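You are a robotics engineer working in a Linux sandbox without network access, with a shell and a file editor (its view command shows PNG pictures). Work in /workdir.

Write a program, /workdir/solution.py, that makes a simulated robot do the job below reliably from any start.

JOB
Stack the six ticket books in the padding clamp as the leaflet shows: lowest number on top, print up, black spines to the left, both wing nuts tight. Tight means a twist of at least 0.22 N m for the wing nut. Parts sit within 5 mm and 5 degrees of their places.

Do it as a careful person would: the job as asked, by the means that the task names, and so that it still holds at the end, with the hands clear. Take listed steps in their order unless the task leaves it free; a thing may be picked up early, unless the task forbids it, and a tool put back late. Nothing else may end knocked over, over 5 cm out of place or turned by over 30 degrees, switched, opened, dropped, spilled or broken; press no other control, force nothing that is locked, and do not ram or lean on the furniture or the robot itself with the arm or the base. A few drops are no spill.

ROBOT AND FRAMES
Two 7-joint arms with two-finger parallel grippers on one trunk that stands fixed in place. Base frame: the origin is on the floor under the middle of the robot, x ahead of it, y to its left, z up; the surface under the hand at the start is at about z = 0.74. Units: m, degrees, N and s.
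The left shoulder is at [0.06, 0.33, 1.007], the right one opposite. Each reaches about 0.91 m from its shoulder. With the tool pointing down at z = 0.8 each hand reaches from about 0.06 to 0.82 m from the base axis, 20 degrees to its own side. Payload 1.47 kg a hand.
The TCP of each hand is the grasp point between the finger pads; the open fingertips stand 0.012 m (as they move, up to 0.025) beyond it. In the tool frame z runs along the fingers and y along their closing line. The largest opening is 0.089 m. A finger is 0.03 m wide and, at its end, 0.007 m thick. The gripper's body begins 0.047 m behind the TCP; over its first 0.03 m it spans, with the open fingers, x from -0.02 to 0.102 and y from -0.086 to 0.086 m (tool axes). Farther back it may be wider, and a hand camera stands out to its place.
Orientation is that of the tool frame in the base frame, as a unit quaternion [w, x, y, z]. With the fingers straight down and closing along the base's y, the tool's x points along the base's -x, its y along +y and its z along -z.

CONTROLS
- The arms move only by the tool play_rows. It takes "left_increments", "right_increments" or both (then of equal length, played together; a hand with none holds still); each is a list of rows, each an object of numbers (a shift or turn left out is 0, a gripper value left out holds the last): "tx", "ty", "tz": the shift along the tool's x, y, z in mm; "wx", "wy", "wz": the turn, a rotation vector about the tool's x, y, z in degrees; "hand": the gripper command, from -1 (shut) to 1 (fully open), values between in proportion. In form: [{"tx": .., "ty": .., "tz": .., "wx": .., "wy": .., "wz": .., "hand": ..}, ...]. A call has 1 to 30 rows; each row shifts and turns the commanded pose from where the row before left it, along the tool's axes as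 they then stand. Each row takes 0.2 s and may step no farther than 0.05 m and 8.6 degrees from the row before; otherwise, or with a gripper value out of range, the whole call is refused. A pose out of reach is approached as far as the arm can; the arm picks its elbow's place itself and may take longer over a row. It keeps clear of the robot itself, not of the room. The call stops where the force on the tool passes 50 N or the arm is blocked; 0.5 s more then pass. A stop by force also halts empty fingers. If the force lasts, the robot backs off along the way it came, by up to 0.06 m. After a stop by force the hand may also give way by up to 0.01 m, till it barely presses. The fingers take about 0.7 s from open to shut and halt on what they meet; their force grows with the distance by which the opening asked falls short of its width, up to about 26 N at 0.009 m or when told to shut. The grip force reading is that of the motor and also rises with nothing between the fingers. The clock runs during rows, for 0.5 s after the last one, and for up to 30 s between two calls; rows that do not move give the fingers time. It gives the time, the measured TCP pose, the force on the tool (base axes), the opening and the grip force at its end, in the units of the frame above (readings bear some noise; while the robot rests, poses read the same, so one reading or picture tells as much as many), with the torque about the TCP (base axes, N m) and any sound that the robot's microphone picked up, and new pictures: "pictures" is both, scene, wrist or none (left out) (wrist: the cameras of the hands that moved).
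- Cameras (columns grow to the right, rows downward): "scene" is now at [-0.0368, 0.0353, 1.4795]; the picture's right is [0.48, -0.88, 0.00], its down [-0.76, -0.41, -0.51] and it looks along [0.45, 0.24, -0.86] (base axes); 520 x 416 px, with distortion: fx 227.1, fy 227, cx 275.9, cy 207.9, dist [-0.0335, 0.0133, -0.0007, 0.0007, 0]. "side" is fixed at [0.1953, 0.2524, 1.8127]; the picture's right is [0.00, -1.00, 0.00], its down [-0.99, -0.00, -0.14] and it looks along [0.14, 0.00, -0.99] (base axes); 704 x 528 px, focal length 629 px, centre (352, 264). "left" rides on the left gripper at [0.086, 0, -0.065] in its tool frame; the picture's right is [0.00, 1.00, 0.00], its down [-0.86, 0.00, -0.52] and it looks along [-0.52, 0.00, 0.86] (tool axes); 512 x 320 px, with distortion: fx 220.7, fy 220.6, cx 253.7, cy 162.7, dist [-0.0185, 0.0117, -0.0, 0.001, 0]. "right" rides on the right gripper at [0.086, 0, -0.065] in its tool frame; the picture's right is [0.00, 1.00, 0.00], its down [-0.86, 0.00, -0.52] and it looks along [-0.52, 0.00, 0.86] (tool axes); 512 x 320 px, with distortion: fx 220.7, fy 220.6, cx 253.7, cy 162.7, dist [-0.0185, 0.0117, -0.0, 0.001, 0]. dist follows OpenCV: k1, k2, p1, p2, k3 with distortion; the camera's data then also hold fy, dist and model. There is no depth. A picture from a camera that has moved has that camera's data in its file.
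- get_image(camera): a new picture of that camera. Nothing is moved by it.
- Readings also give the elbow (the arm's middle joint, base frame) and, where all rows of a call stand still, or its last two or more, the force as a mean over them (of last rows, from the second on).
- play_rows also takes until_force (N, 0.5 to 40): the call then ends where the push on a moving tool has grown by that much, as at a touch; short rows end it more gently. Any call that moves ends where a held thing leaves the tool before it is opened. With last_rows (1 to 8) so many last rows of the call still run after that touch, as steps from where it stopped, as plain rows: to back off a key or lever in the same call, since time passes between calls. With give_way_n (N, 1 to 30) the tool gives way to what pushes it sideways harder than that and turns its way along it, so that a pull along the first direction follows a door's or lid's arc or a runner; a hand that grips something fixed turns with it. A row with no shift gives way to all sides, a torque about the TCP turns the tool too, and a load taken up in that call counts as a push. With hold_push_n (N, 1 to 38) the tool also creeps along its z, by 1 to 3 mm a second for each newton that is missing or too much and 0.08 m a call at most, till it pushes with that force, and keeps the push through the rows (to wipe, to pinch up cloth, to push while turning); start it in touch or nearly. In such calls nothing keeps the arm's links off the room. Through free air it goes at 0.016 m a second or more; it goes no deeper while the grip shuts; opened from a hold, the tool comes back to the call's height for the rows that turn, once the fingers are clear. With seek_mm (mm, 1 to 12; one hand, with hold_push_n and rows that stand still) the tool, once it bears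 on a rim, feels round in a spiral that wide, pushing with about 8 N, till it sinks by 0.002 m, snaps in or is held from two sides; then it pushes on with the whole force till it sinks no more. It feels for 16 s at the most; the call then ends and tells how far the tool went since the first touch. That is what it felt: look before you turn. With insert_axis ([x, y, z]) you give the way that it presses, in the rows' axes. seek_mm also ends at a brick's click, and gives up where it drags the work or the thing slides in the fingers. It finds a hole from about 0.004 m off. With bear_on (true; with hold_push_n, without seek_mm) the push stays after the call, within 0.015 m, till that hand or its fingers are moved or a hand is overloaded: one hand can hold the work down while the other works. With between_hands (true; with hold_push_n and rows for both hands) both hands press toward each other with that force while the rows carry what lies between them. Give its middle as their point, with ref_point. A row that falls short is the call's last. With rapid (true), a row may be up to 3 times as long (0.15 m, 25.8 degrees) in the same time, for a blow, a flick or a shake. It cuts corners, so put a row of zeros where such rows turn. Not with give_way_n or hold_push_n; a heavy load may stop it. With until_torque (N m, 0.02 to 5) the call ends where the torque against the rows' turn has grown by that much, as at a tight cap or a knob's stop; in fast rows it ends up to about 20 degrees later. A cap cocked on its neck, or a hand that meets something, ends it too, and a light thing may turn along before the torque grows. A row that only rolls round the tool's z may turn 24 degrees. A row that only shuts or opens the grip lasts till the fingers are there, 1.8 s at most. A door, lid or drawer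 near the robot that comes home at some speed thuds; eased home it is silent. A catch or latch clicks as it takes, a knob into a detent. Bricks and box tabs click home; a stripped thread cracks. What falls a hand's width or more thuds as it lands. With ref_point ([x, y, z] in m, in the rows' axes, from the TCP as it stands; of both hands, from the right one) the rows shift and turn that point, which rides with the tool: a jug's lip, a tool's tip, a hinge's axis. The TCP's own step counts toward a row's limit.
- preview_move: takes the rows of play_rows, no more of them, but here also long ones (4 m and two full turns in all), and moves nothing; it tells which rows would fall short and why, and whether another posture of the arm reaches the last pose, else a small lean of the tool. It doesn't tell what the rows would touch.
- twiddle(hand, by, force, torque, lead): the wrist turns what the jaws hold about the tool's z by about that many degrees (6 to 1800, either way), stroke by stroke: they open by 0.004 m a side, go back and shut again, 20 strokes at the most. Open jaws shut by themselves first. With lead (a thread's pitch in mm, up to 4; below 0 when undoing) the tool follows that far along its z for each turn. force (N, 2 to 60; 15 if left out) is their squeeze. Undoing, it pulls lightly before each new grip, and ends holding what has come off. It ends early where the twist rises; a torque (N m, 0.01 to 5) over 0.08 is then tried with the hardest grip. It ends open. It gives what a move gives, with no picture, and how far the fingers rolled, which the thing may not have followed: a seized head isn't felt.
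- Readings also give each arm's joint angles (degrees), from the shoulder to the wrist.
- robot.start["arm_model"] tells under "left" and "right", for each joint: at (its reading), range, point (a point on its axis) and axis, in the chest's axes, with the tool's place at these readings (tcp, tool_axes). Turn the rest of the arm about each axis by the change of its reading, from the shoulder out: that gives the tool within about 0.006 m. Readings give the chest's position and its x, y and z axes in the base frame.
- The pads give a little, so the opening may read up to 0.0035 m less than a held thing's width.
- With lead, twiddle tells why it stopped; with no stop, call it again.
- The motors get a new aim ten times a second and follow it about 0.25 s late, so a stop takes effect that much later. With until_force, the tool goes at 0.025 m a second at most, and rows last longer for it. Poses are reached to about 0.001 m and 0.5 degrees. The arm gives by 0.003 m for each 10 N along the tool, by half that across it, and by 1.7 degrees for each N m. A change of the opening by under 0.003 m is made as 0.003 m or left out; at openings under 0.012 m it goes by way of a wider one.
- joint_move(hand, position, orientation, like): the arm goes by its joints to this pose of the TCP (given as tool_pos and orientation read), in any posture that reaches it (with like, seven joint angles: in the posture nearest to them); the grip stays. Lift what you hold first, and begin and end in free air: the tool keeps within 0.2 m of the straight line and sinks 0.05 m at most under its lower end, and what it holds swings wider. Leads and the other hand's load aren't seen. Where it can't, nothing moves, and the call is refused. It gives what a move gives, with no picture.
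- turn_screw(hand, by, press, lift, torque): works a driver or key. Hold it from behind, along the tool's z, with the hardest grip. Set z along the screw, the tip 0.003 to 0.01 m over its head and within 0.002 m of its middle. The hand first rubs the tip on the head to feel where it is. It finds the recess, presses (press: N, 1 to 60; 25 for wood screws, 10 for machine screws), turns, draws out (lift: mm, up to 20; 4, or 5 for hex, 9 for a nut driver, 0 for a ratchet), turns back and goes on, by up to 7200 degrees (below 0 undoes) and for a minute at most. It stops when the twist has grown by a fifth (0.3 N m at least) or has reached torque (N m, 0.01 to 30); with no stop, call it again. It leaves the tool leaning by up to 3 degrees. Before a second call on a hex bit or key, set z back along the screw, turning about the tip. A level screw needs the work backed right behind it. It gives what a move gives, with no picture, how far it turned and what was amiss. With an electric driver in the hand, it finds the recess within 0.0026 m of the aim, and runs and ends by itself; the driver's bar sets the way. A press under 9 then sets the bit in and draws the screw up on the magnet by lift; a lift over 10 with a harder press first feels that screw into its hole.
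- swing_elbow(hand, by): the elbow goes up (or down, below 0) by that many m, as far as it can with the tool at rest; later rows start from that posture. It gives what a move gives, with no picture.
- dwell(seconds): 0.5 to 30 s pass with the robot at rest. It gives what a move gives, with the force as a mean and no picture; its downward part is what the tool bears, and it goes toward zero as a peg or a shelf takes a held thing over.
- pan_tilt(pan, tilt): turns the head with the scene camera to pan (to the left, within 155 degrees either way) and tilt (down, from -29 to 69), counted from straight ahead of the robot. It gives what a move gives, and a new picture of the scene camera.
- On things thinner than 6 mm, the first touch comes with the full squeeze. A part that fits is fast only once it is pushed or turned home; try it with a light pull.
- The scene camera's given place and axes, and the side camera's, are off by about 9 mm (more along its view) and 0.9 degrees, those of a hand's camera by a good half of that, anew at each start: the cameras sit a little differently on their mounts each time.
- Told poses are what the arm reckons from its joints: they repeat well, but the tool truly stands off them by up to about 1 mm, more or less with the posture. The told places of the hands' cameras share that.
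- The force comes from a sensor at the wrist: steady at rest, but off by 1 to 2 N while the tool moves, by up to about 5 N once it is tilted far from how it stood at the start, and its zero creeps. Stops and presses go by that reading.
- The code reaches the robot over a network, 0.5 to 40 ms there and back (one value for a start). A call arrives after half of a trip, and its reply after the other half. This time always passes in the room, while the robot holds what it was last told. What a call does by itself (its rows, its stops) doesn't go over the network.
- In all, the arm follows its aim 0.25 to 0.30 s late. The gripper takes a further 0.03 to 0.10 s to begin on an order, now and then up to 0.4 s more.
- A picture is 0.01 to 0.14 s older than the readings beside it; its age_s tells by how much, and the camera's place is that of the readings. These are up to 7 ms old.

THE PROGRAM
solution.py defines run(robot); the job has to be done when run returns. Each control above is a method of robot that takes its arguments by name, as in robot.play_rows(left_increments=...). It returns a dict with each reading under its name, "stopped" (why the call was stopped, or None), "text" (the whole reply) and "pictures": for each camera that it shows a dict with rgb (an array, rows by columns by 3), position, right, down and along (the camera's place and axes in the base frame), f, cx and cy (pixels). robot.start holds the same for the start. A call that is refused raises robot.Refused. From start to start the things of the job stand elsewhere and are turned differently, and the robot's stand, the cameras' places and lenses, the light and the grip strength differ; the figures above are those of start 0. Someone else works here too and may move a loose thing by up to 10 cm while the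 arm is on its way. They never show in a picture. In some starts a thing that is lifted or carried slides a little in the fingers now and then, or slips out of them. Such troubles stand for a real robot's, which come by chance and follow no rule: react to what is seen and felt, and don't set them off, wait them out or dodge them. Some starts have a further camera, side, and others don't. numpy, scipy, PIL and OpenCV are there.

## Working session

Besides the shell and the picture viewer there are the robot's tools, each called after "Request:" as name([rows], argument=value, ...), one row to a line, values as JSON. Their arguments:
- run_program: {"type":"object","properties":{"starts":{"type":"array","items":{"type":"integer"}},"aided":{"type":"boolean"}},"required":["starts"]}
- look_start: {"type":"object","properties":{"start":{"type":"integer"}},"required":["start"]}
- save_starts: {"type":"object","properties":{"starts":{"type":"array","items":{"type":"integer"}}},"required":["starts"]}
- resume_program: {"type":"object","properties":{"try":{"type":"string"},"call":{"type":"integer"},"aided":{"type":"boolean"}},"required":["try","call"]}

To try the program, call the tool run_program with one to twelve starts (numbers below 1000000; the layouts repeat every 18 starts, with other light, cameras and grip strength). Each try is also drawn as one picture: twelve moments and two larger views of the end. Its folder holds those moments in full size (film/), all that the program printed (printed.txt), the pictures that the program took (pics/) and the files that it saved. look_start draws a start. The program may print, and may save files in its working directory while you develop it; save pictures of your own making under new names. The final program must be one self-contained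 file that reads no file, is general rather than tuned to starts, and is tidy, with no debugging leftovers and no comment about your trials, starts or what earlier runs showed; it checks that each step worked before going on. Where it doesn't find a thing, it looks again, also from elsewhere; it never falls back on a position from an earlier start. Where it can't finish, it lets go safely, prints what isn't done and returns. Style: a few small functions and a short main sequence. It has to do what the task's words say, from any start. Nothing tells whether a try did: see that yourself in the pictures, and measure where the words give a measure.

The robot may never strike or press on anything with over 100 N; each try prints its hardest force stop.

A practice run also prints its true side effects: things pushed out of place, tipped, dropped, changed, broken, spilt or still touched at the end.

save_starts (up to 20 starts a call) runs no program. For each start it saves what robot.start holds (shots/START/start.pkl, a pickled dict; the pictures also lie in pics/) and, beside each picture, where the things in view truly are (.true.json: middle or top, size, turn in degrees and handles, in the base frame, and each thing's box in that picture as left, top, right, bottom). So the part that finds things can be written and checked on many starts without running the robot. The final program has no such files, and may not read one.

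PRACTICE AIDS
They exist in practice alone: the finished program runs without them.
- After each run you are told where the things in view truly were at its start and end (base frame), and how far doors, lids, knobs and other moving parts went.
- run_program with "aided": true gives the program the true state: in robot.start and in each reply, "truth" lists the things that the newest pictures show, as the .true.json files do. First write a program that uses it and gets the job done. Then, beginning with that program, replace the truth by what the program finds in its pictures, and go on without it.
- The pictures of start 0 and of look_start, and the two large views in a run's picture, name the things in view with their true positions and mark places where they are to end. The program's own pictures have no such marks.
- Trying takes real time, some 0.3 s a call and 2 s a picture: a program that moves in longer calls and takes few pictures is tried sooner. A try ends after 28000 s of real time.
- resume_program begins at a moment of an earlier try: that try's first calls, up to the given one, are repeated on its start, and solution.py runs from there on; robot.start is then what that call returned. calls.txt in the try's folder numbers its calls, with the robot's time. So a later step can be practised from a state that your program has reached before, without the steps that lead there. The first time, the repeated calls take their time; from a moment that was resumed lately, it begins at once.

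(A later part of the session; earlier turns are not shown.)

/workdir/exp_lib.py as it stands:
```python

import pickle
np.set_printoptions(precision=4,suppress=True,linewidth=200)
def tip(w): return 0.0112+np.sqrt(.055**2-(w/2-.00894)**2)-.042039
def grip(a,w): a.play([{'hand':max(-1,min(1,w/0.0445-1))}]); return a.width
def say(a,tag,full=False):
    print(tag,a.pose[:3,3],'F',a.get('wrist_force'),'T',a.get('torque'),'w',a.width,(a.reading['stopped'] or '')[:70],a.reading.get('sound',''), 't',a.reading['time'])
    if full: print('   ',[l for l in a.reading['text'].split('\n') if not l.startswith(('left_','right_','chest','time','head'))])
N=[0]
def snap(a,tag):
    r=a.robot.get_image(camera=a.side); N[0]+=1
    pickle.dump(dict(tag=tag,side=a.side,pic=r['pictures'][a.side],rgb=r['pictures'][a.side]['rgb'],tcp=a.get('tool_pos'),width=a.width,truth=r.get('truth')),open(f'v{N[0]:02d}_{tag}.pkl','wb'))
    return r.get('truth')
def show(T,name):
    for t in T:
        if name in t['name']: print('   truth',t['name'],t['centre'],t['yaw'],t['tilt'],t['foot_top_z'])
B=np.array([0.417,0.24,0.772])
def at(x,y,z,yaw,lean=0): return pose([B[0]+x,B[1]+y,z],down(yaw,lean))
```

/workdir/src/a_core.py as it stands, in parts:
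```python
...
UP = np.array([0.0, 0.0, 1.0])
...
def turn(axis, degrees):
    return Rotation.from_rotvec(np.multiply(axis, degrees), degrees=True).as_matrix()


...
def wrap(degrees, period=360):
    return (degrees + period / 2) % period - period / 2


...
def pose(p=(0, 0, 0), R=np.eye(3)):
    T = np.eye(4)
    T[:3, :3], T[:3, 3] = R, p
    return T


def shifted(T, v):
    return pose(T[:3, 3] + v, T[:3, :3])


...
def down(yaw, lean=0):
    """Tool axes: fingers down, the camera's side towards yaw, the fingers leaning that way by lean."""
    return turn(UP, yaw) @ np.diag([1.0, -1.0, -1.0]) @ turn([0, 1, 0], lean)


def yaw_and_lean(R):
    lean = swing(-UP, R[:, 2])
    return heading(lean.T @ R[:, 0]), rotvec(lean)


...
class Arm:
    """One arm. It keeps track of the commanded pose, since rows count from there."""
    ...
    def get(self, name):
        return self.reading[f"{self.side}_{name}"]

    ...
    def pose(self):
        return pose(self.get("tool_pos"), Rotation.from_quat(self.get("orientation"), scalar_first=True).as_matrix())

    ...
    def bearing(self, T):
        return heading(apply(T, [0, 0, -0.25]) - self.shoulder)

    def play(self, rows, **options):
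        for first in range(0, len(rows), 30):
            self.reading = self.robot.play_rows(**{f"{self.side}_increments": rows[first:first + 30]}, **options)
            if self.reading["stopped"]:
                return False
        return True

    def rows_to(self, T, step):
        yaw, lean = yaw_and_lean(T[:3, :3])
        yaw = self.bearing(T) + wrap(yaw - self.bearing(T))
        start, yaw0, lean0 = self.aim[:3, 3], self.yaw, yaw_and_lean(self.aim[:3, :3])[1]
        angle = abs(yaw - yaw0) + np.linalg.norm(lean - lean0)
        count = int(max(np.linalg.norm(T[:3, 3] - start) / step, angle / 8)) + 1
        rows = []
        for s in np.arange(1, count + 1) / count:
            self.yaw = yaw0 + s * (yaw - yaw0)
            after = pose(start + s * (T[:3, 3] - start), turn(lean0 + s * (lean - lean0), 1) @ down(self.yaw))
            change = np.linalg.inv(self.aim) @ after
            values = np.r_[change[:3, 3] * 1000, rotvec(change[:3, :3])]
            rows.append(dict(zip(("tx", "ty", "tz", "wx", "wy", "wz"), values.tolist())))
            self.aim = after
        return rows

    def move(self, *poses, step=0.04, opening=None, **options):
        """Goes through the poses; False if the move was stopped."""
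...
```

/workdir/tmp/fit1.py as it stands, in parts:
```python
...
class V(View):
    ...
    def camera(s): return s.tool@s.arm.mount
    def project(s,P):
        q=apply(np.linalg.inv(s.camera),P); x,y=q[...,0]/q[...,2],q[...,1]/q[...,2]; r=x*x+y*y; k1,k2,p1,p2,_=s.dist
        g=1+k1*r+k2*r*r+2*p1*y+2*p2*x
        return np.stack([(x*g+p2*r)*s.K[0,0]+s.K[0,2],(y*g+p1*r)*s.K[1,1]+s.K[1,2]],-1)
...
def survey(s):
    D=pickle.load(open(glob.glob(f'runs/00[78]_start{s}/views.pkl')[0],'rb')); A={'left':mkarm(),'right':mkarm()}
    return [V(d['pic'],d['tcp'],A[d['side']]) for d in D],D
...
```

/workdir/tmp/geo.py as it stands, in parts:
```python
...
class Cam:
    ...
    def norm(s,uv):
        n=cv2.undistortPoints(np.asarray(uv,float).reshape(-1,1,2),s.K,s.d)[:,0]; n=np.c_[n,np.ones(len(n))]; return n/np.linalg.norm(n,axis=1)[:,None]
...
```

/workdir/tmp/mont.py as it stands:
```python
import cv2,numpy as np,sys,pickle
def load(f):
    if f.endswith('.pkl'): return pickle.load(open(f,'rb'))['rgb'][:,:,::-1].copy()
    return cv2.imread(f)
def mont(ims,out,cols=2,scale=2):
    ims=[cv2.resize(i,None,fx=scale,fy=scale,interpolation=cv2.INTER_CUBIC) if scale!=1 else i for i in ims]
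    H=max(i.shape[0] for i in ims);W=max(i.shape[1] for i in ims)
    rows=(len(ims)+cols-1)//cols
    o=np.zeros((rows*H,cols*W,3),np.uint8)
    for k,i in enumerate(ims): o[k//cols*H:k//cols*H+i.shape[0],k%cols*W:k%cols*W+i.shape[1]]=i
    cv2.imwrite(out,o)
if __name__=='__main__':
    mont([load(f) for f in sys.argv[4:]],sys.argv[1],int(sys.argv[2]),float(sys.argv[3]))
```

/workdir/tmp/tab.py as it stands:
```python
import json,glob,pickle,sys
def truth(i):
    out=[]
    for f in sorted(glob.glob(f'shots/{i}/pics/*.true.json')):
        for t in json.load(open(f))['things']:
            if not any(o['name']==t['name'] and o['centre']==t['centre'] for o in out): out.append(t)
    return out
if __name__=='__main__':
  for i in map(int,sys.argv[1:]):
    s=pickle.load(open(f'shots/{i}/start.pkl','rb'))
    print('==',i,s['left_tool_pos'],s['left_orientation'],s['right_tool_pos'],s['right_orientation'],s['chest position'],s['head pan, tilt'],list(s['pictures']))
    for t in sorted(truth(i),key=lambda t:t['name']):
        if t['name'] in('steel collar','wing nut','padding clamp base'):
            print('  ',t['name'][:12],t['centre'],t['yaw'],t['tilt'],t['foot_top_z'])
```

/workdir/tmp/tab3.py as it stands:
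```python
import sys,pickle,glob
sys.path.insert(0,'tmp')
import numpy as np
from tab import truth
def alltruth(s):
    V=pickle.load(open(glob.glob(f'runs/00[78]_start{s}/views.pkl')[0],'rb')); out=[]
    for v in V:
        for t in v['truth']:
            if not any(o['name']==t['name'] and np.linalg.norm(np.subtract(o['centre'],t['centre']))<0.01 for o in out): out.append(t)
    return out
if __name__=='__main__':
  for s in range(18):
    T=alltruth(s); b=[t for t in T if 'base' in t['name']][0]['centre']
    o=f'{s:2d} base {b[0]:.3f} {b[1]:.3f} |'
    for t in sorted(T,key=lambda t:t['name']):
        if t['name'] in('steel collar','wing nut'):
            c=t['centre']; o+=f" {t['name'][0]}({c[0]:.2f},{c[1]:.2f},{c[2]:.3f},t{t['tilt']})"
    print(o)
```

Request:
resume_program(try="014_start5", call=197, aided=true)

```text
start 5: the program ran to its end; ended at 579 s after 72 calls; force stops 0; side effects: none; picture: runs/015_start5/film.png
truly, at the start (base frame, m): corner guide middle [0.573, 0.047, 0.819], turned -90.0 degrees; corner guide middle [0.573, -0.023, 0.819], turned -90.0 degrees; orange ticket book middle [0.344, 0.48, 0.76], turned -90.0 degrees; blue ticket book middle [0.422, 0.0, 0.76], turned -90.0 degrees; green ticket book middle [0.501, 0.48, 0.76], turned -90.0 degrees; pink ticket book middle [0.422, 0.48, 0.76], turned -90.0 degrees; yellow ticket book middle [0.344, 0.0, 0.76], turned -90.0 degrees; white ticket book middle [0.58, 0.48, 0.76], turned -90.0 degrees; pressing board middle [0.501, 0.0, 0.758], turned -90.0 degrees; pressing board middle [0.52, 0.24, 0.758], turned -90.0 degrees; top bar middle [0.581, 0.24, 0.758], turned -90.0 degrees; steel collar middle [0.457, 0.586, 0.756], turned -25.0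 degrees; steel collar middle [0.562, -0.145, 0.756], turned 159.0 degrees; wing nut middle [0.402, 0.598, 0.763], turned 0.0 degrees; wing nut middle [0.419, -0.093, 0.763], turned -178.0 degrees; padding clamp base middle [0.417, 0.24, 0.839], turned -90.0 degrees
truly, at the end (base frame, m): corner guide middle [0.439, 0.305, 0.823], turned 0.0 degrees; corner guide middle [0.439, 0.175, 0.823], turned -90.0 degrees; orange ticket book middle [0.416, 0.241, 0.794], turned -89.0 degrees; blue ticket book middle [0.416, 0.24, 0.81], turned -89.0 degrees; green ticket book middle [0.416, 0.241, 0.826], turned -90.0 degrees; pink ticket book middle [0.417, 0.239, 0.842], turned -89.0 degrees; yellow ticket book middle [0.415, 0.24, 0.858], turned -90.0 degrees; white ticket book middle [0.416, 0.24, 0.874], turned -90.0 degrees; pressing board middle [0.415, 0.24, 0.888], turned -90.0 degrees; pressing board middle [0.417, 0.24, 0.78], turned -89.0 degrees; top bar middle [0.419, 0.241, 0.9], turned -90.0 degrees; steel collar middle [0.419, 0.348, 0.91], turned -22.0 degrees; steel collar middle [0.562, -0.145, 0.756], turned 159.0 degrees; wing nut middle [0.418, 0.348, 0.927], turned 49.0 degrees; wing nut middle [0.419, -0.093, 0.763], turned -178.0 degrees; padding clamp base middle [0.418, 0.24, 0.839], turned -90.0 degrees
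0 top 0.9322 yaw -141 [0.4192 0.3489 0.9573] F [-0.8, 1.4, -0.1] T [0.08, 0.07, 0.02] w 0.0104   t 381.1
   truth wing nut [0.418, 0.348, 0.929] 49.0 0 [0.919, 0.94]
1 top 0.9316 yaw -141 [0.4181 0.3486 0.9567] F [-1.2, 0.5, 0.1] T [0.02, 0.06, 0.01] w 0.01   t 397.4
2 top 0.9309 yaw -141 [0.4174 0.348  0.9558] F [0.4, 0.4, 0.2] T [0.06, 0.05, 0.02] w 0.0104   t 415.8
3 top 0.9393 yaw -141 [0.4182 0.3478 0.9646] F [0.2, -0.3, 0.1] T [0.06, 0.04, -0.01] w 0.01   t 430.9
4 top 0.9382 yaw -141 [0.4183 0.3489 0.9639] F [0.4, -0.3, 0.1] T [0.06, 0.07, -0.01] w 0.01   t 446.1
   truth wing nut [0.418, 0.348, 0.928] 50.0 0 [0.917, 0.939]
5 top 0.9388 yaw -141 [0.418  0.3477 0.9643] F [0.3, -0.2, 0.0] T [0.05, 0.07, -0.02] w 0.01   t 461.3
6 top 0.9387 yaw -141 [0.418  0.3479 0.9644] F [0.4, -0.3, 0.2] T [0.05, 0.08, -0.01] w 0.01   t 476.4
7 top 0.9390 yaw -141 [0.4182 0.3484 0.9647] F [0.3, -0.2, 0.1] T [0.03, 0.06, -0.02] w 0.01   t 491.5
8 top 0.9378 yaw -141 [0.4182 0.348  0.9639] F [0.4, -0.1, 0.0] T [0.02, 0.07, -0.01] w 0.01   t 506.6
   truth wing nut [0.418, 0.348, 0.928] 49.0 0 [0.917, 0.939]
9 top 0.9385 yaw -141 [0.4177 0.3475 0.9641] F [0.3, -0.2, 0.1] T [0.03, 0.06, -0.02] w 0.01   t 521.8
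10 top 0.9305 yaw -141 [0.4183 0.3482 0.9555] F [-0.5, 1.3, 0.2] T [0.08, 0.07, 0.01] w 0.0104   t 540.5
11 top 0.9380 yaw -141 [0.4181 0.3478 0.9636] F [0.7, -0.4, 0.2] T [0.05, 0.11, -0.01] w 0.01   t 555.8
12 top 0.9299 yaw -141 [0.4175 0.3483 0.9552] F [0.5, -0.2, 0.1] T [0.02, 0.06, 0.02] w 0.0104   t 573.5
   truth wing nut [0.418, 0.348, 0.927] 51.0 0 [0.916, 0.937]
```

```bash
cd /workdir && sed -n 183,197p runs/014_start5/calls.txt | tr '\n' ';'; cat > body.py <<'E'
def run(robot):
    L,R=Arm(robot,'left'),Arm(robot,'right'); B[0]=0.418
    def nut(): show([t for t in snap(L,'nut') if t['centre'][2]>0.8],'nut')
    grip(L,0.05); L.aim=L.pose; z=0.9585
    yaw=0
    for k in range(14):
        L.move(at(0,.108,z,L.yaw),at(0,.108,z,(L.yaw+yaw)/2),at(0,.108,z,yaw))
        grip(L,0.009)
        rows=[{'wz':8}]*23+[{'wz':4}]
        ok=L.play(rows,hold_push_n=3,until_torque=0.1); L.aim=L.pose; L.yaw=yaw-100+wrap(yaw_and_lean(L.aim[:3,:3])[0]-yaw+100)
        say(L,f'{k} top {L.pose[2,3]-tip(L.width):.4f} yaw {L.yaw:.0f}')
        if k%4==0 or not ok: nut()
        if not ok: break
        z=L.pose[2,3]+0.002; grip(L,0.05)
    for k in range(16):
        L.play([{'wz':4},{},{}]); print(k,round(yaw_and_lean(L.pose[:3,:3])[0],1),L.get('torque'),L.get('wrist_force'),L.width,L.reading.get('sound'))
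        if abs(L.get('torque')[2])>0.9: break
    nut()
E
cat src/a_core.py exp_lib.py body.py > solution.py
```

```text
183 343.4 s play_rows;184 343.4 s get_image;185 345.4 s play_rows;186 345.4 s get_image;187 346.3 s play_rows;188 348.2 s play_rows;189 350.6 s play_rows;190 350.6 s get_image;191 351.9 s play_rows;192 355.3 s play_rows;193 355.4 s get_image;194 358.3 s play_rows;195 358.3 s get_image;196 361.2 s play_rows;197 361.3 s get_image;
```

Request:
resume_program(try="014_start5", call=193, aided=true)

```text
start 5: the program ran to its end; ended at 785 s after 117 calls; force stops 0; side effects: none; picture: runs/016_start5/film.png
truly, at the start (base frame, m): corner guide middle [0.573, 0.047, 0.819], turned -90.0 degrees; corner guide middle [0.573, -0.023, 0.819], turned -90.0 degrees; orange ticket book middle [0.344, 0.48, 0.76], turned -90.0 degrees; blue ticket book middle [0.422, 0.0, 0.76], turned -90.0 degrees; green ticket book middle [0.501, 0.48, 0.76], turned -90.0 degrees; pink ticket book middle [0.422, 0.48, 0.76], turned -90.0 degrees; yellow ticket book middle [0.344, 0.0, 0.76], turned -90.0 degrees; white ticket book middle [0.58, 0.48, 0.76], turned -90.0 degrees; pressing board middle [0.501, 0.0, 0.758], turned -90.0 degrees; pressing board middle [0.52, 0.24, 0.758], turned -90.0 degrees; top bar middle [0.581, 0.24, 0.758], turned -90.0 degrees; steel collar middle [0.457, 0.586, 0.756], turned -25.0 degrees; steel collar middle [0.562, -0.145, 0.756], turned 159.0 degrees; wing nut middle [0.402, 0.598, 0.763], turned 0.0 degrees; wing nut middle [0.419, -0.093, 0.763], turned -178.0 degrees; padding clamp base middle [0.417, 0.24, 0.839], turned -90.0 degrees
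truly, at the end (base frame, m): corner guide middle [0.439, 0.305, 0.823], turned 0.0 degrees; corner guide middle [0.44, 0.174, 0.824], turned -89.0 degrees; orange ticket book middle [0.416, 0.24, 0.794], turned -89.0 degrees; blue ticket book middle [0.416, 0.24, 0.81], turned -89.0 degrees; green ticket book middle [0.415, 0.24, 0.826], turned -90.0 degrees; pink ticket book middle [0.416, 0.238, 0.842], turned -89.0 degrees; yellow ticket book middle [0.414, 0.239, 0.858], turned -90.0 degrees; white ticket book middle [0.415, 0.239, 0.874], turned -90.0 degrees; pressing board middle [0.415, 0.239, 0.888], turned -90.0 degrees; pressing board middle [0.418, 0.24, 0.78], turned -89.0 degrees; top bar middle [0.417, 0.24, 0.905], turned -90.0 degrees; steel collar middle [0.417, 0.348, 0.906], turned -24.0 degrees; steel collar middle [0.562, -0.145, 0.756], turned 159.0 degrees; wing nut middle [0.418, 0.348, 0.922], turned 1.0 degrees; wing nut middle [0.419, -0.093, 0.763], turned -178.0 degrees; padding clamp base middle [0.418, 0.24, 0.839], turned -90.0 degrees
177 0.3479 0.9542] F [-1.2, -0.2, 2.9] T [0.06, 0.09, 0.02] w 0.01   t 400.7
2 top 0.9299 yaw -188 [0.4175 0.3481 0.9539] F [0.7, -0.3, 1.2] T [0.03, 0.05, 0.01] w 0.0092   t 431.0
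3 top 0.9292 yaw -188 [0.4175 0.348  0.9532] F [-0.9, -0.2, 3.1] T [0.06, 0.1, 0.03] w 0.0083   t 461.8
4 top 0.9288 yaw -188 [0.4181 0.3483 0.9528] F [-0.6, -0.2, 2.5] T [0.02, 0.1, 0.01] w 0.01   t 492.1
   truth wing nut [0.418, 0.348, 0.927] -177.0 0 [0.917, 0.938]
5 top 0.9286 yaw -188 [0.4175 0.3481 0.9526] F [-1.0, 0.1, 3.2] T [0.04, 0.07, 0.0] w 0.0083   t 523.4
6 top 0.9278 yaw -187 [0.4175 0.3483 0.9518] F [-0.7, 2.1, 1.0] T [0.11, 0.1, 0.02] w 0.0088   t 551.8
7 top 0.9275 yaw -188 [0.4178 0.3482 0.9515] F [-0.7, 0.6, 2.9] T [0.04, 0.07, 0.03] w 0.0083   t 582.9
8 top 0.9269 yaw -188 [0.4177 0.3486 0.9509] F [-1.0, -0.3, 2.6] T [0.03, 0.09, 0.02] w 0.0083   t 612.0
   truth wing nut [0.418, 0.348, 0.925] -179.0 0 [0.914, 0.935]
9 top 0.9263 yaw -188 [0.4175 0.3483 0.9503] F [-2.4, 1.5, 3.2] T [0.05, 0.14, 0.02] w 0.0092   t 641.1
10 top 0.9258 yaw -188 [0.4177 0.3482 0.9498] F [0.0, -0.1, 2.9] T [-0.01, 0.11, 0.02] w 0.0083   t 673.2
11 top 0.9251 yaw -188 [0.4179 0.3483 0.9491] F [-0.5, -0.3, 3.1] T [-0.02, 0.08, 0.03] w 0.0095   t 704.1
12 top 0.9244 yaw -188 [0.4173 0.3484 0.9484] F [-1.4, 3.0, 3.5] T [0.05, 0.09, 0.03] w 0.0095   t 734.9
   truth wing nut [0.418, 0.348, 0.922] -177.0 0 [0.912, 0.933]
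13 top 0.9240 yaw -188 [0.4181 0.3484 0.948 ] F [-0.4, 0.1, 3.0] T [-0.06, 0.05, 0.02] w 0.0083   t 766.9
0 168.4 [0.0, 0.02, -0.01] [0.1, 0.0, -0.2] 0.0496 None
1 164.6 [-0.01, 0.04, -0.01] [0.2, 0.0, -0.1] 0.0496 None
2 160.4 [-0.04, 0.05, -0.02] [0.3, 0.3, 0.0] 0.0496 None
3 156.3 [0.0, 0.05, -0.02] [0.3, 0.0, -0.1] 0.0496 None
4 152.3 [-0.01, 0.06, -0.02] [0.3, 0.1, -0.2] 0.0496 None
5 148.4 [0.02, 0.08, -0.01] [0.4, -0.1, 0.1] 0.0496 None
6 144.5 [-0.01, 0.05, -0.02] [0.3, 0.0, -0.2] 0.0496 None
7 140.7 [-0.02, 0.04, -0.02] [0.2, 0.1, -0.3] 0.0496 None
8 136.2 [-0.05, 0.05, -0.01] [0.3, 0.3, 0.1] 0.0496 None
9 132.6 [-0.01, 0.04, 0.0] [0.2, 0.1, -0.1] 0.0496 None
10 128.2 [-0.02, 0.04, -0.01] [0.2, 0.2, -0.1] 0.0496 None
11 124.7 [0.02, 0.04, -0.01] [0.2, -0.1, -0.1] 0.0496 None
12 120.7 [0.02, 0.04, -0.01] [0.2, -0.1, 0.0] 0.0496 None
13 120.7 [0.02, 0.06, 0.0] [0.3, -0.1, 0.0] 0.0496 None
14 120.7 [0.0, 0.0, -0.01] [0.0, 0.1, -0.2] 0.0496 None
15 120.3 [-0.01, 0.02, -0.02] [0.1, 0.1, 0.0] 0.0496 None
   truth wing nut [0.418, 0.348, 0.922] 1.0 0 [0.911, 0.932]
```

```bash
cd /workdir
cat > body.py <<'E'
def onrod(A,x,y,w,yaw,ry,depth):
    z=0.752+tip(w)+0.002
    A.move(pose([x,y,1.0],down(yaw)),opening=w+0.014)
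    A.move(pose([x,y,z+0.02],down(yaw))); A.move(pose([x,y,z],down(yaw)),step=0.005,until_force=5)
    grip(A,0); lift=A.pose[2,3]-0.752
    A.move(pose([x,y,1.0],down(yaw)),at(0,ry,0.98,yaw),at(0,ry,0.929+lift,yaw))
    A.move(at(0,ry,depth+lift,yaw),step=0.002,until_force=2); say(A,f'bottom {A.pose[2,3]-lift:.4f}')
    if A.pose[2,3]-lift>0.923:
        A.play([{}]*3,hold_push_n=4,seek_mm=4); say(A,f'seek bottom {A.pose[2,3]-lift:.4f}'); A.aim=A.pose
    grip(A,w+0.014); A.move(at(0,ry,1.0,yaw))
def run(robot):
    L,R=Arm(robot,'left'),Arm(robot,'right'); B[0]=0.418
    def nut(): show([t for t in snap(L,'nut') if t['centre'][2]>0.8],'nut')
    grip(L,0.05); L.move(at(0,.108,1.0,0)); L.move(pose([0.28,0.52,1.05],down(0)))
    onrod(R,.562,-.145,.024,0,-.108,.904)
    onrod(R,.419,-.093,.018,2,-.108,.917)
    R.move(pose([0.28,-0.45,1.05],down(0)))
    for ry in (-.108,.108):
        L.move(at(0,ry,1.0,60-60),opening=0.05); z=0.9575
        for k in range(10):
            L.move(at(0,ry,z,L.yaw),at(0,ry,z,L.yaw/2),at(0,ry,z,0))
            grip(L,0.012)
            L.move(at(0,ry,z,-90),at(0,ry,z-0.0005,-170),at(0,ry,z-0.0005,-170)); L.play([{'wz':8},{'wz':8},{'wz':8}]); L.aim=L.aim@pose(R=turn(UP,24)); L.yaw-=24
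            z-=0.0005; grip(L,0.05)
        say(L,'run'); L.move(at(0,ry,1.0,L.yaw),at(0,ry,1.0,-90),at(0,ry,1.0,0)); nut()
E
sed -i 's/at(0,ry,z,L.yaw),at(0,ry,z,L.yaw\/2)/at(0,ry,z,L.yaw\/2)/; s/at(0,ry,1.0,L.yaw),//' body.py
cat src/a_core.py exp_lib.py body.py > solution.py
```

```text
(no output)
```

Request:
resume_program(try="014_start5", call=193, aided=true)

```text
start 5: the program ran to its end; ended at 705 s after 127 calls; force stops 0; side effects: none; picture: runs/017_start5/film.png
truly, at the start (base frame, m): corner guide middle [0.573, 0.047, 0.819], turned -90.0 degrees; corner guide middle [0.573, -0.023, 0.819], turned -90.0 degrees; orange ticket book middle [0.344, 0.48, 0.76], turned -90.0 degrees; blue ticket book middle [0.422, 0.0, 0.76], turned -90.0 degrees; green ticket book middle [0.501, 0.48, 0.76], turned -90.0 degrees; pink ticket book middle [0.422, 0.48, 0.76], turned -90.0 degrees; yellow ticket book middle [0.344, 0.0, 0.76], turned -90.0 degrees; white ticket book middle [0.58, 0.48, 0.76], turned -90.0 degrees; pressing board middle [0.501, 0.0, 0.758], turned -90.0 degrees; pressing board middle [0.52, 0.24, 0.758], turned -90.0 degrees; top bar middle [0.581, 0.24, 0.758], turned -90.0 degrees; steel collar middle [0.457, 0.586, 0.756], turned -25.0 degrees; steel collar middle [0.562, -0.145, 0.756], turned 159.0 degrees; wing nut middle [0.402, 0.598, 0.763], turned 0.0 degrees; wing nut middle [0.419, -0.093, 0.763], turned -178.0 degrees; padding clamp base middle [0.417, 0.24, 0.839], turned -90.0 degrees
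truly, at the end (base frame, m): corner guide middle [0.439, 0.305, 0.823], turned 0.0 degrees; corner guide middle [0.439, 0.175, 0.823], turned -90.0 degrees; orange ticket book middle [0.416, 0.24, 0.794], turned -90.0 degrees; blue ticket book middle [0.416, 0.24, 0.81], turned -89.0 degrees; green ticket book middle [0.416, 0.24, 0.826], turned -90.0 degrees; pink ticket book middle [0.417, 0.239, 0.841], turned -90.0 degrees; yellow ticket book middle [0.415, 0.24, 0.857], turned -90.0 degrees; white ticket book middle [0.416, 0.24, 0.873], turned -90.0 degrees; pressing board middle [0.415, 0.24, 0.887], turned -90.0 degrees; pressing board middle [0.417, 0.24, 0.78], turned -89.0 degrees; top bar middle [0.419, 0.24, 0.899], turned -90.0 degrees; steel collar middle [0.419, 0.348, 0.909], turned -22.0 degrees; steel collar middle [0.418, 0.131, 0.909], turned 160.0 degrees; wing nut middle [0.418, 0.348, 0.924], turned 2.0 degrees; wing nut middle [0.418, 0.132, 0.924], turned -178.0 degrees; padding clamp base middle [0.418, 0.24, 0.839], turned -90.0 degrees
bottom 0.9056 [0.4185 0.1314 0.9316] F [-0.3, 0.1, 1.0] T [0.0, -0.01, -0.01] w 0.0236 stopped in row 14 (right hand): the force on the tool changed by as mu  t 375.1
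bottom 0.9238 [0.4185 0.1316 0.95  ] F [0.1, 0.3, -0.4] T [0.02, -0.01, 0.0] w 0.018 stopped in row 6 (right hand): the force on the tool changed by as muc  t 388.8
seek bottom 0.9197 [0.4187 0.1325 0.9459] F [0.0, 0.3, 0.8] T [0.02, -0.03, -0.02] w 0.018 stopped in row 3 (right hand): it sank and bears again, or is held fro  t 393.4
run [0.4174 0.1327 0.9525] F [0.5, 0.0, 0.2] T [0.01, 0.09, -0.02] w 0.0496   t 547.7
   truth wing nut [0.418, 0.348, 0.93] 1.0 0 [0.92, 0.941]
   truth wing nut [0.418, 0.132, 0.924] -178.0 0 [0.913, 0.935]
run [0.4179 0.348  0.9536] F [0.4, -0.1, -0.1] T [0.02, 0.06, -0.01] w 0.0496   t 699.3
   truth wing nut [0.418, 0.348, 0.924] 2.0 0 [0.913, 0.935]
   truth wing nut [0.418, 0.132, 0.924] -178.0 0 [0.913, 0.935]
```

```bash
cd /workdir; tail -1 runs/017_start5/calls.txt
```

```text
320 705.2 s get_image
```

```bash
cd /workdir
cat > body.py <<'E'
def run(robot):
    L,R=Arm(robot,'left'),Arm(robot,'right'); B[0]=0.418
    def nut(): 
        T=snap(L,'nut'); print([(t['name'][:5],t['centre'],t['yaw']) for t in T if t['name'] in('wing nut','padding clamp base')])
    for ry in (.108,-.108):
        L.move(at(0,ry,1.0,2),at(0,ry,0.9515,2)); grip(L,0.012); out=[]
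        for k in range(14):
            L.play([{'wz':6}]*2+[{},{}]); out.append((round(yaw_and_lean(L.pose[:3,:3])[0]),L.get('torque')[2],round(np.hypot(*L.get('wrist_force')[:2]),1),L.reading.get('sound') or ''))
            if abs(L.get('torque')[2])>0.7: break
        print(' '.join(f'{a}:{b}/{c}{d}' for a,b,c,d in out)); L.aim=L.pose; L.yaw=yaw_and_lean(L.pose[:3,:3])[0]
        grip(L,0.05); L.move(at(0,ry,1.0,L.yaw),at(0,ry,1.0,0)); nut()
E
cat src/a_core.py exp_lib.py body.py > solution.py
```

```text
(no output)
```

Request:
resume_program(try="017_start5", call=320, aided=true)

```text
start 5: the program ran to its end; ended at 762 s after 38 calls; force stops 0; side effects: none; picture: runs/018_start5/film.png
truly, at the start (base frame, m): corner guide middle [0.573, 0.047, 0.819], turned -90.0 degrees; corner guide middle [0.573, -0.023, 0.819], turned -90.0 degrees; orange ticket book middle [0.344, 0.48, 0.76], turned -90.0 degrees; blue ticket book middle [0.422, 0.0, 0.76], turned -90.0 degrees; green ticket book middle [0.501, 0.48, 0.76], turned -90.0 degrees; pink ticket book middle [0.422, 0.48, 0.76], turned -90.0 degrees; yellow ticket book middle [0.344, 0.0, 0.76], turned -90.0 degrees; white ticket book middle [0.58, 0.48, 0.76], turned -90.0 degrees; pressing board middle [0.501, 0.0, 0.758], turned -90.0 degrees; pressing board middle [0.52, 0.24, 0.758], turned -90.0 degrees; top bar middle [0.581, 0.24, 0.758], turned -90.0 degrees; steel collar middle [0.457, 0.586, 0.756], turned -25.0 degrees; steel collar middle [0.562, -0.145, 0.756], turned 159.0 degrees; wing nut middle [0.402, 0.598, 0.763], turned 0.0 degrees; wing nut middle [0.419, -0.093, 0.763], turned -178.0 degrees; padding clamp base middle [0.417, 0.24, 0.839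], turned -90.0 degrees
truly, at the end (base frame, m): corner guide middle [0.439, 0.305, 0.823], turned 0.0 degrees; corner guide middle [0.439, 0.175, 0.824], turned -90.0 degrees; orange ticket book middle [0.415, 0.24, 0.794], turned -90.0 degrees; blue ticket book middle [0.415, 0.24, 0.809], turned -89.0 degrees; green ticket book middle [0.415, 0.24, 0.825], turned -90.0 degrees; pink ticket book middle [0.416, 0.239, 0.841], turned -90.0 degrees; yellow ticket book middle [0.414, 0.24, 0.857], turned -90.0 degrees; white ticket book middle [0.414, 0.24, 0.873], turned -90.0 degrees; pressing board middle [0.414, 0.24, 0.887], turned -90.0 degrees; pressing board middle [0.417, 0.24, 0.78], turned -89.0 degrees; top bar middle [0.417, 0.24, 0.899], turned -90.0 degrees; steel collar middle [0.417, 0.348, 0.909], turned -22.0 degrees; steel collar middle [0.418, 0.131, 0.909], turned 159.0 degrees; wing nut middle [0.418, 0.348, 0.924], turned -150.0 degrees; wing nut middle [0.418, 0.132, 0.923], turned 31.0 degrees; padding clamp base middle [0.418, 0.24, 0.839], turned -90.0 degrees
-10:-0.01/0.5 -22:0.02/0.4 -34:0.01/0.5 -46:0.03/0.1 -58:0.02/0.2 -70:0.02/0.1 -82:0.04/2.4 -94:0.03/2.5 -106:0.04/2.6 -118:0.03/0.2 -130:0.02/2.2 -142:0.04/0.2 -154:0.03/0.6 -166:0.04/0.7
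[('wing ', [0.418, 0.348, 0.924], -150.0), ('wing ', [0.418, 0.132, 0.924], -178.0), ('paddi', [0.418, 0.24, 0.839], -90.0)]
-10:0.0/0.7 -22:0.04/2.7 -34:0.03/3.0 -46:0.03/3.0 -58:0.03/3.0 -70:0.04/3.2 -82:0.04/3.7 -94:0.04/3.2 -106:0.02/0.6 -118:0.04/0.2 -130:0.02/0.3 -142:0.03/0.2 -154:0.03/0.5 -166:0.04/2.7
[('wing ', [0.418, 0.348, 0.924], -150.0), ('wing ', [0.418, 0.132, 0.923], 31.0), ('paddi', [0.418, 0.24, 0.839], -90.0)]
```

```bash
cd /workdir; tail -1 runs/018_start5/calls.txt
```

```text
358 761.5 s get_image
```

```bash
cd /workdir && cat > body.py <<'E'
def run(robot):
    L,R=Arm(robot,'left'),Arm(robot,'right'); B[0]=0.418
    def nut(): 
        T=snap(L,'nut'); print([(t['name'][:5],t['centre'],t['yaw']) for t in T if t['name'] in('wing nut','padding clamp base','top bar')])
    def roll(d,st=23,**k):
        n=int(abs(d)/st)+1; ok=L.play([{'wz':d/n}]*n+[{}],**k)
        y=L.yaw-d*(1 if ok else 0.5); L.yaw=y+wrap(yaw_and_lean(L.pose[:3,:3])[0]-y); L.aim=pose(L.aim[:3,3],down(L.yaw)); return ok
    Y={.108:2,-.108:2}; Z={.108:0.9515,-.108:0.9515}; done=0
    for k in range(8):
      for ry in (.108,-.108):
        yaw=wrap(Y[ry]-80,180)+80
        L.move(at(0,ry,0.975,L.yaw)); roll(L.yaw-yaw); L.move(at(0,ry,Z[ry],yaw)); grip(L,0.012); t=L.reading['time']
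        ok=roll(196,until_torque=0.12); say(L,f"{k} {ry} yaw {L.yaw:.0f} dt {L.reading['time']-t:.1f}"); out=[]
        Z[ry]-=(yaw-L.yaw-16)/360*0.00125
        if not ok:
          for j in range(20):
            roll(6); L.play([{},{}]); out.append((round(L.yaw),L.get('torque')[2],round(np.hypot(*L.get('wrist_force')[:2]),1),L.width,L.reading.get('sound') or ''))
            if abs(L.get('torque')[2])>(0.5 if done<2 else 1.2): break
          print(' '.join(f'{a}:{b}/{c}/{w}{d}' for a,b,c,w,d in out)); done+=1
        Y[ry]=L.yaw+16
        grip(L,0.05); L.move(shifted(L.aim,[0,0,0.025]))
      nut()
      if done>=3: break
E
cat src/a_core.py exp_lib.py body.py > solution.py
python - <<'E'
s=open('/workdir/solution.py').read()
s=s.replace("yaw = self.bearing(T) + wrap(yaw - self.bearing(T))","yaw = self.yaw + wrap(yaw - self.yaw)")
open('/workdir/solution.py','w').write(s)
E
```

```text
(no output)
```

Request:
resume_program(try="017_start5", call=320, aided=true)

```text
start 5: the program ran to its end; ended at 817 s after 91 calls; force stops 0; side effects: none; picture: runs/019_start5/film.png
truly, at the start (base frame, m): corner guide middle [0.573, 0.047, 0.819], turned -90.0 degrees; corner guide middle [0.573, -0.023, 0.819], turned -90.0 degrees; orange ticket book middle [0.344, 0.48, 0.76], turned -90.0 degrees; blue ticket book middle [0.422, 0.0, 0.76], turned -90.0 degrees; green ticket book middle [0.501, 0.48, 0.76], turned -90.0 degrees; pink ticket book middle [0.422, 0.48, 0.76], turned -90.0 degrees; yellow ticket book middle [0.344, 0.0, 0.76], turned -90.0 degrees; white ticket book middle [0.58, 0.48, 0.76], turned -90.0 degrees; pressing board middle [0.501, 0.0, 0.758], turned -90.0 degrees; pressing board middle [0.52, 0.24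, 0.758], turned -90.0 degrees; top bar middle [0.581, 0.24, 0.758], turned -90.0 degrees; steel collar middle [0.457, 0.586, 0.756], turned -25.0 degrees; steel collar middle [0.562, -0.145, 0.756], turned 159.0 degrees; wing nut middle [0.402, 0.598, 0.763], turned 0.0 degrees; wing nut middle [0.419, -0.093, 0.763], turned -178.0 degrees; padding clamp base middle [0.417, 0.24, 0.839], turned -90.0 degrees
truly, at the end (base frame, m): corner guide middle [0.437, 0.303, 0.823], turned -3.0 degrees; corner guide middle [0.43, 0.173, 0.823], turned -93.0 degrees; orange ticket book middle [0.41, 0.24, 0.793], turned -93.0 degrees; blue ticket book middle [0.409, 0.24, 0.809], turned -92.0 degrees; green ticket book middle [0.409, 0.24, 0.825], turned -93.0 degrees; pink ticket book middle [0.41, 0.239, 0.84], turned -93.0 degrees; yellow ticket book middle [0.408, 0.24, 0.856], turned -93.0 degrees; white ticket book middle [0.409, 0.24, 0.872], turned -93.0 degrees; pressing board middle [0.409, 0.24, 0.886], turned -93.0 degrees; pressing board middle [0.412, 0.24, 0.78], turned -92.0 degrees; top bar middle [0.412, 0.24, 0.898], turned -93.0 degrees; steel collar middle [0.418, 0.348, 0.908], turned -25.0 degrees; steel collar middle [0.406, 0.131, 0.908], turned 157.0 degrees; wing nut middle [0.418, 0.348, 0.923], turned -26.0 degrees; wing nut middle [0.407, 0.132, 0.923], turned -179.0 degrees; padding clamp base middle [0.412, 0.24, 0.839], turned -93.0 degrees
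0 0.108 yaw -194 dt 4.1 [0.4183 0.3479 0.951 ] F [0.2, -0.3, -0.2] T [-0.02, 0.06, 0.04] w 0.0124   t 713.3
0 -0.108 yaw -194 dt 3.3 [0.4176 0.1324 0.9517] F [0.2, -0.2, -0.1] T [0.01, 0.06, 0.05] w 0.0128   t 725.2
[('top b', [0.418, 0.24, 0.899], -90.0), ('wing ', [0.418, 0.348, 0.923], -178.0), ('wing ', [0.418, 0.132, 0.923], 2.0), ('paddi', [0.418, 0.24, 0.839], -90.0)]
1 0.108 yaw -194 dt 4.2 [0.419  0.3481 0.951 ] F [0.1, -1.0, -0.3] T [-0.03, 0.05, 0.05] w 0.0128   t 738.2
1 -0.108 yaw -186 dt 3.5 [0.4183 0.1325 0.9504] F [0.5, -0.6, -0.1] T [-0.03, 0.07, 0.15] w 0.0092 stopped in row 10 (left hand): the torque grew by the amount asked; th  t 750.3
-192:0.04/0.5/0.0124 -196:0.62/0.5/0.0151
[('top b', [0.418, 0.24, 0.898], -90.0), ('wing ', [0.418, 0.348, 0.923], 2.0), ('wing ', [0.418, 0.132, 0.923], -176.0), ('paddi', [0.418, 0.24, 0.839], -90.0)]
2 0.108 yaw -41 dt 1.2 [0.421  0.3467 0.9504] F [4.6, -2.0, 0.0] T [-0.08, -0.08, 0.18] w 0.0136 stopped in row 4 (left hand): the torque grew by the amount asked; the  t 764.9
-46:0.55/5.5/0.0163
2 -0.108 yaw -17 dt 1.0 [0.4197 0.1329 0.9498] F [5.6, -0.5, -0.1] T [-0.04, 0.0, 0.32] w 0.016 stopped in row 3 (left hand): the torque grew by the amount asked; the  t 776.1
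-23:0.72/2.7/0.0192 -29:0.87/4.7/0.0216 -35:0.91/4.9/0.0245 -42:-0.01/0.9/0.0116 -48:0.0/1.1/0.0116 -54:-0.01/2.9/0.0121 -60:0.01/3.5/0.0121 -66:0.0/3.3/0.0121 -72:-0.01/3.2/0.0121 -78:0.0/3.4/0.0121 -84:0.0/3.4/0.0121 -90:0.0/4.8/0.0124 -96:0.0/4.0/0.0121 -102:0.0/5.3/0.0124 -108:0.0/5.3/0.0124 -114:0.0/3.8/0.0121 -120:-0.02/3.0/0.0121 -126:-0.02/3.0/0.0121 -132:-0.01/3.4/0.0121 -138:-0.02/3.1/0.0121
[('top b', [0.412, 0.24, 0.898], -93.0), ('wing ', [0.418, 0.348, 0.923], -26.0), ('wing ', [0.407, 0.132, 0.923], -179.0), ('paddi', [0.412, 0.24, 0.839], -93.0)]
```

```bash
cd /workdir; cut -c1-420 runs/019_start5/printed.txt | head -12
```

```text
0 0.108 yaw -194 dt 4.1 [0.4183 0.3479 0.951 ] F [0.2, -0.3, -0.2] T [-0.02, 0.06, 0.04] w 0.0124   t 713.3
0 -0.108 yaw -194 dt 3.3 [0.4176 0.1324 0.9517] F [0.2, -0.2, -0.1] T [0.01, 0.06, 0.05] w 0.0128   t 725.2
[('top b', [0.418, 0.24, 0.899], -90.0), ('wing ', [0.418, 0.348, 0.923], -178.0), ('wing ', [0.418, 0.132, 0.923], 2.0), ('paddi', [0.418, 0.24, 0.839], -90.0)]
1 0.108 yaw -194 dt 4.2 [0.419  0.3481 0.951 ] F [0.1, -1.0, -0.3] T [-0.03, 0.05, 0.05] w 0.0128   t 738.2
1 -0.108 yaw -186 dt 3.5 [0.4183 0.1325 0.9504] F [0.5, -0.6, -0.1] T [-0.03, 0.07, 0.15] w 0.0092 stopped in row 10 (left hand): the torque grew by the amount asked; th  t 750.3
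-192:0.04/0.5/0.0124 -196:0.62/0.5/0.0151
[('top b', [0.418, 0.24, 0.898], -90.0), ('wing ', [0.418, 0.348, 0.923], 2.0), ('wing ', [0.418, 0.132, 0.923], -176.0), ('paddi', [0.418, 0.24, 0.839], -90.0)]
2 0.108 yaw -41 dt 1.2 [0.421  0.3467 0.9504] F [4.6, -2.0, 0.0] T [-0.08, -0.08, 0.18] w 0.0136 stopped in row 4 (left hand): the torque grew by the amount asked; the  t 764.9
-46:0.55/5.5/0.0163
2 -0.108 yaw -17 dt 1.0 [0.4197 0.1329 0.9498] F [5.6, -0.5, -0.1] T [-0.04, 0.0, 0.32] w 0.016 stopped in row 3 (left hand): the torque grew by the amount asked; the  t 776.1
-23:0.72/2.7/0.0192 -29:0.87/4.7/0.0216 -35:0.91/4.9/0.0245 -42:-0.01/0.9/0.0116 -48:0.0/1.1/0.0116 -54:-0.01/2.9/0.0121 -60:0.01/3.5/0.0121 -66:0.0/3.3/0.0121 -72:-0.01/3.2/0.0121 -78:0.0/3.4/0.0121 -84:0.0/3.4/0.0121 -90:0.0/4.8/0.0124 -96:0.0/4.0/0.0121 -102:0.0/5.3/0.0124 -108:0.0/5.3/0.0124 -114:0.0/3.8/0.0121 -120:-0.02/3.0/0.0121 -126:-0.02/3.0/0.0121 -132:-0.01/3.4/0.0121 -138:-0.02/3.1/0.0121
[('top b', [0.412, 0.24, 0.898], -93.0), ('wing ', [0.418, 0.348, 0.923], -26.0), ('wing ', [0.407, 0.132, 0.923], -179.0), ('paddi', [0.412, 0.24, 0.839], -93.0)]
```

```bash
cd /workdir
ls -ld --time-style=full-iso runs/007_start*/calls.txt | awk '{print $7}' | sort | cut -c1-8 | tr '\n' ' '; tail -1 runs/007_start0/calls.txt
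cat > tmp/cr.py <<'E'
import sys; sys.path.insert(0,'tmp')
from fit1 import *
from tab3 import alltruth
from mont import mont
ims=[]
for s in range(18):
    Vs,D=survey(s); T=alltruth(s)
    for t in sorted([t for t in T if t['name']=='steel collar'],key=lambda t:-t['centre'][1]):
        for v in (Vs[0], min([Vs[3],Vs[7]],key=lambda v:np.linalg.norm(v.camera[:3,3]-t['centre']))):
            p=v.project(np.array(t['centre'])); ims.append(cv2.getRectSubPix(v.rgb[:,:,::-1].copy(),(44,44),tuple(p.tolist())))
mont(ims,'tmp/a.png',12,3)
E
python tmp/cr.py
```

```text
00:00:00 00:00:00 00:00:00 00:00:00 00:00:00 00:00:00 00:00:00 00:00:00 00:00:00 00:00:00 00:00:00 00:00:00 21 44.4 s play_rows
```

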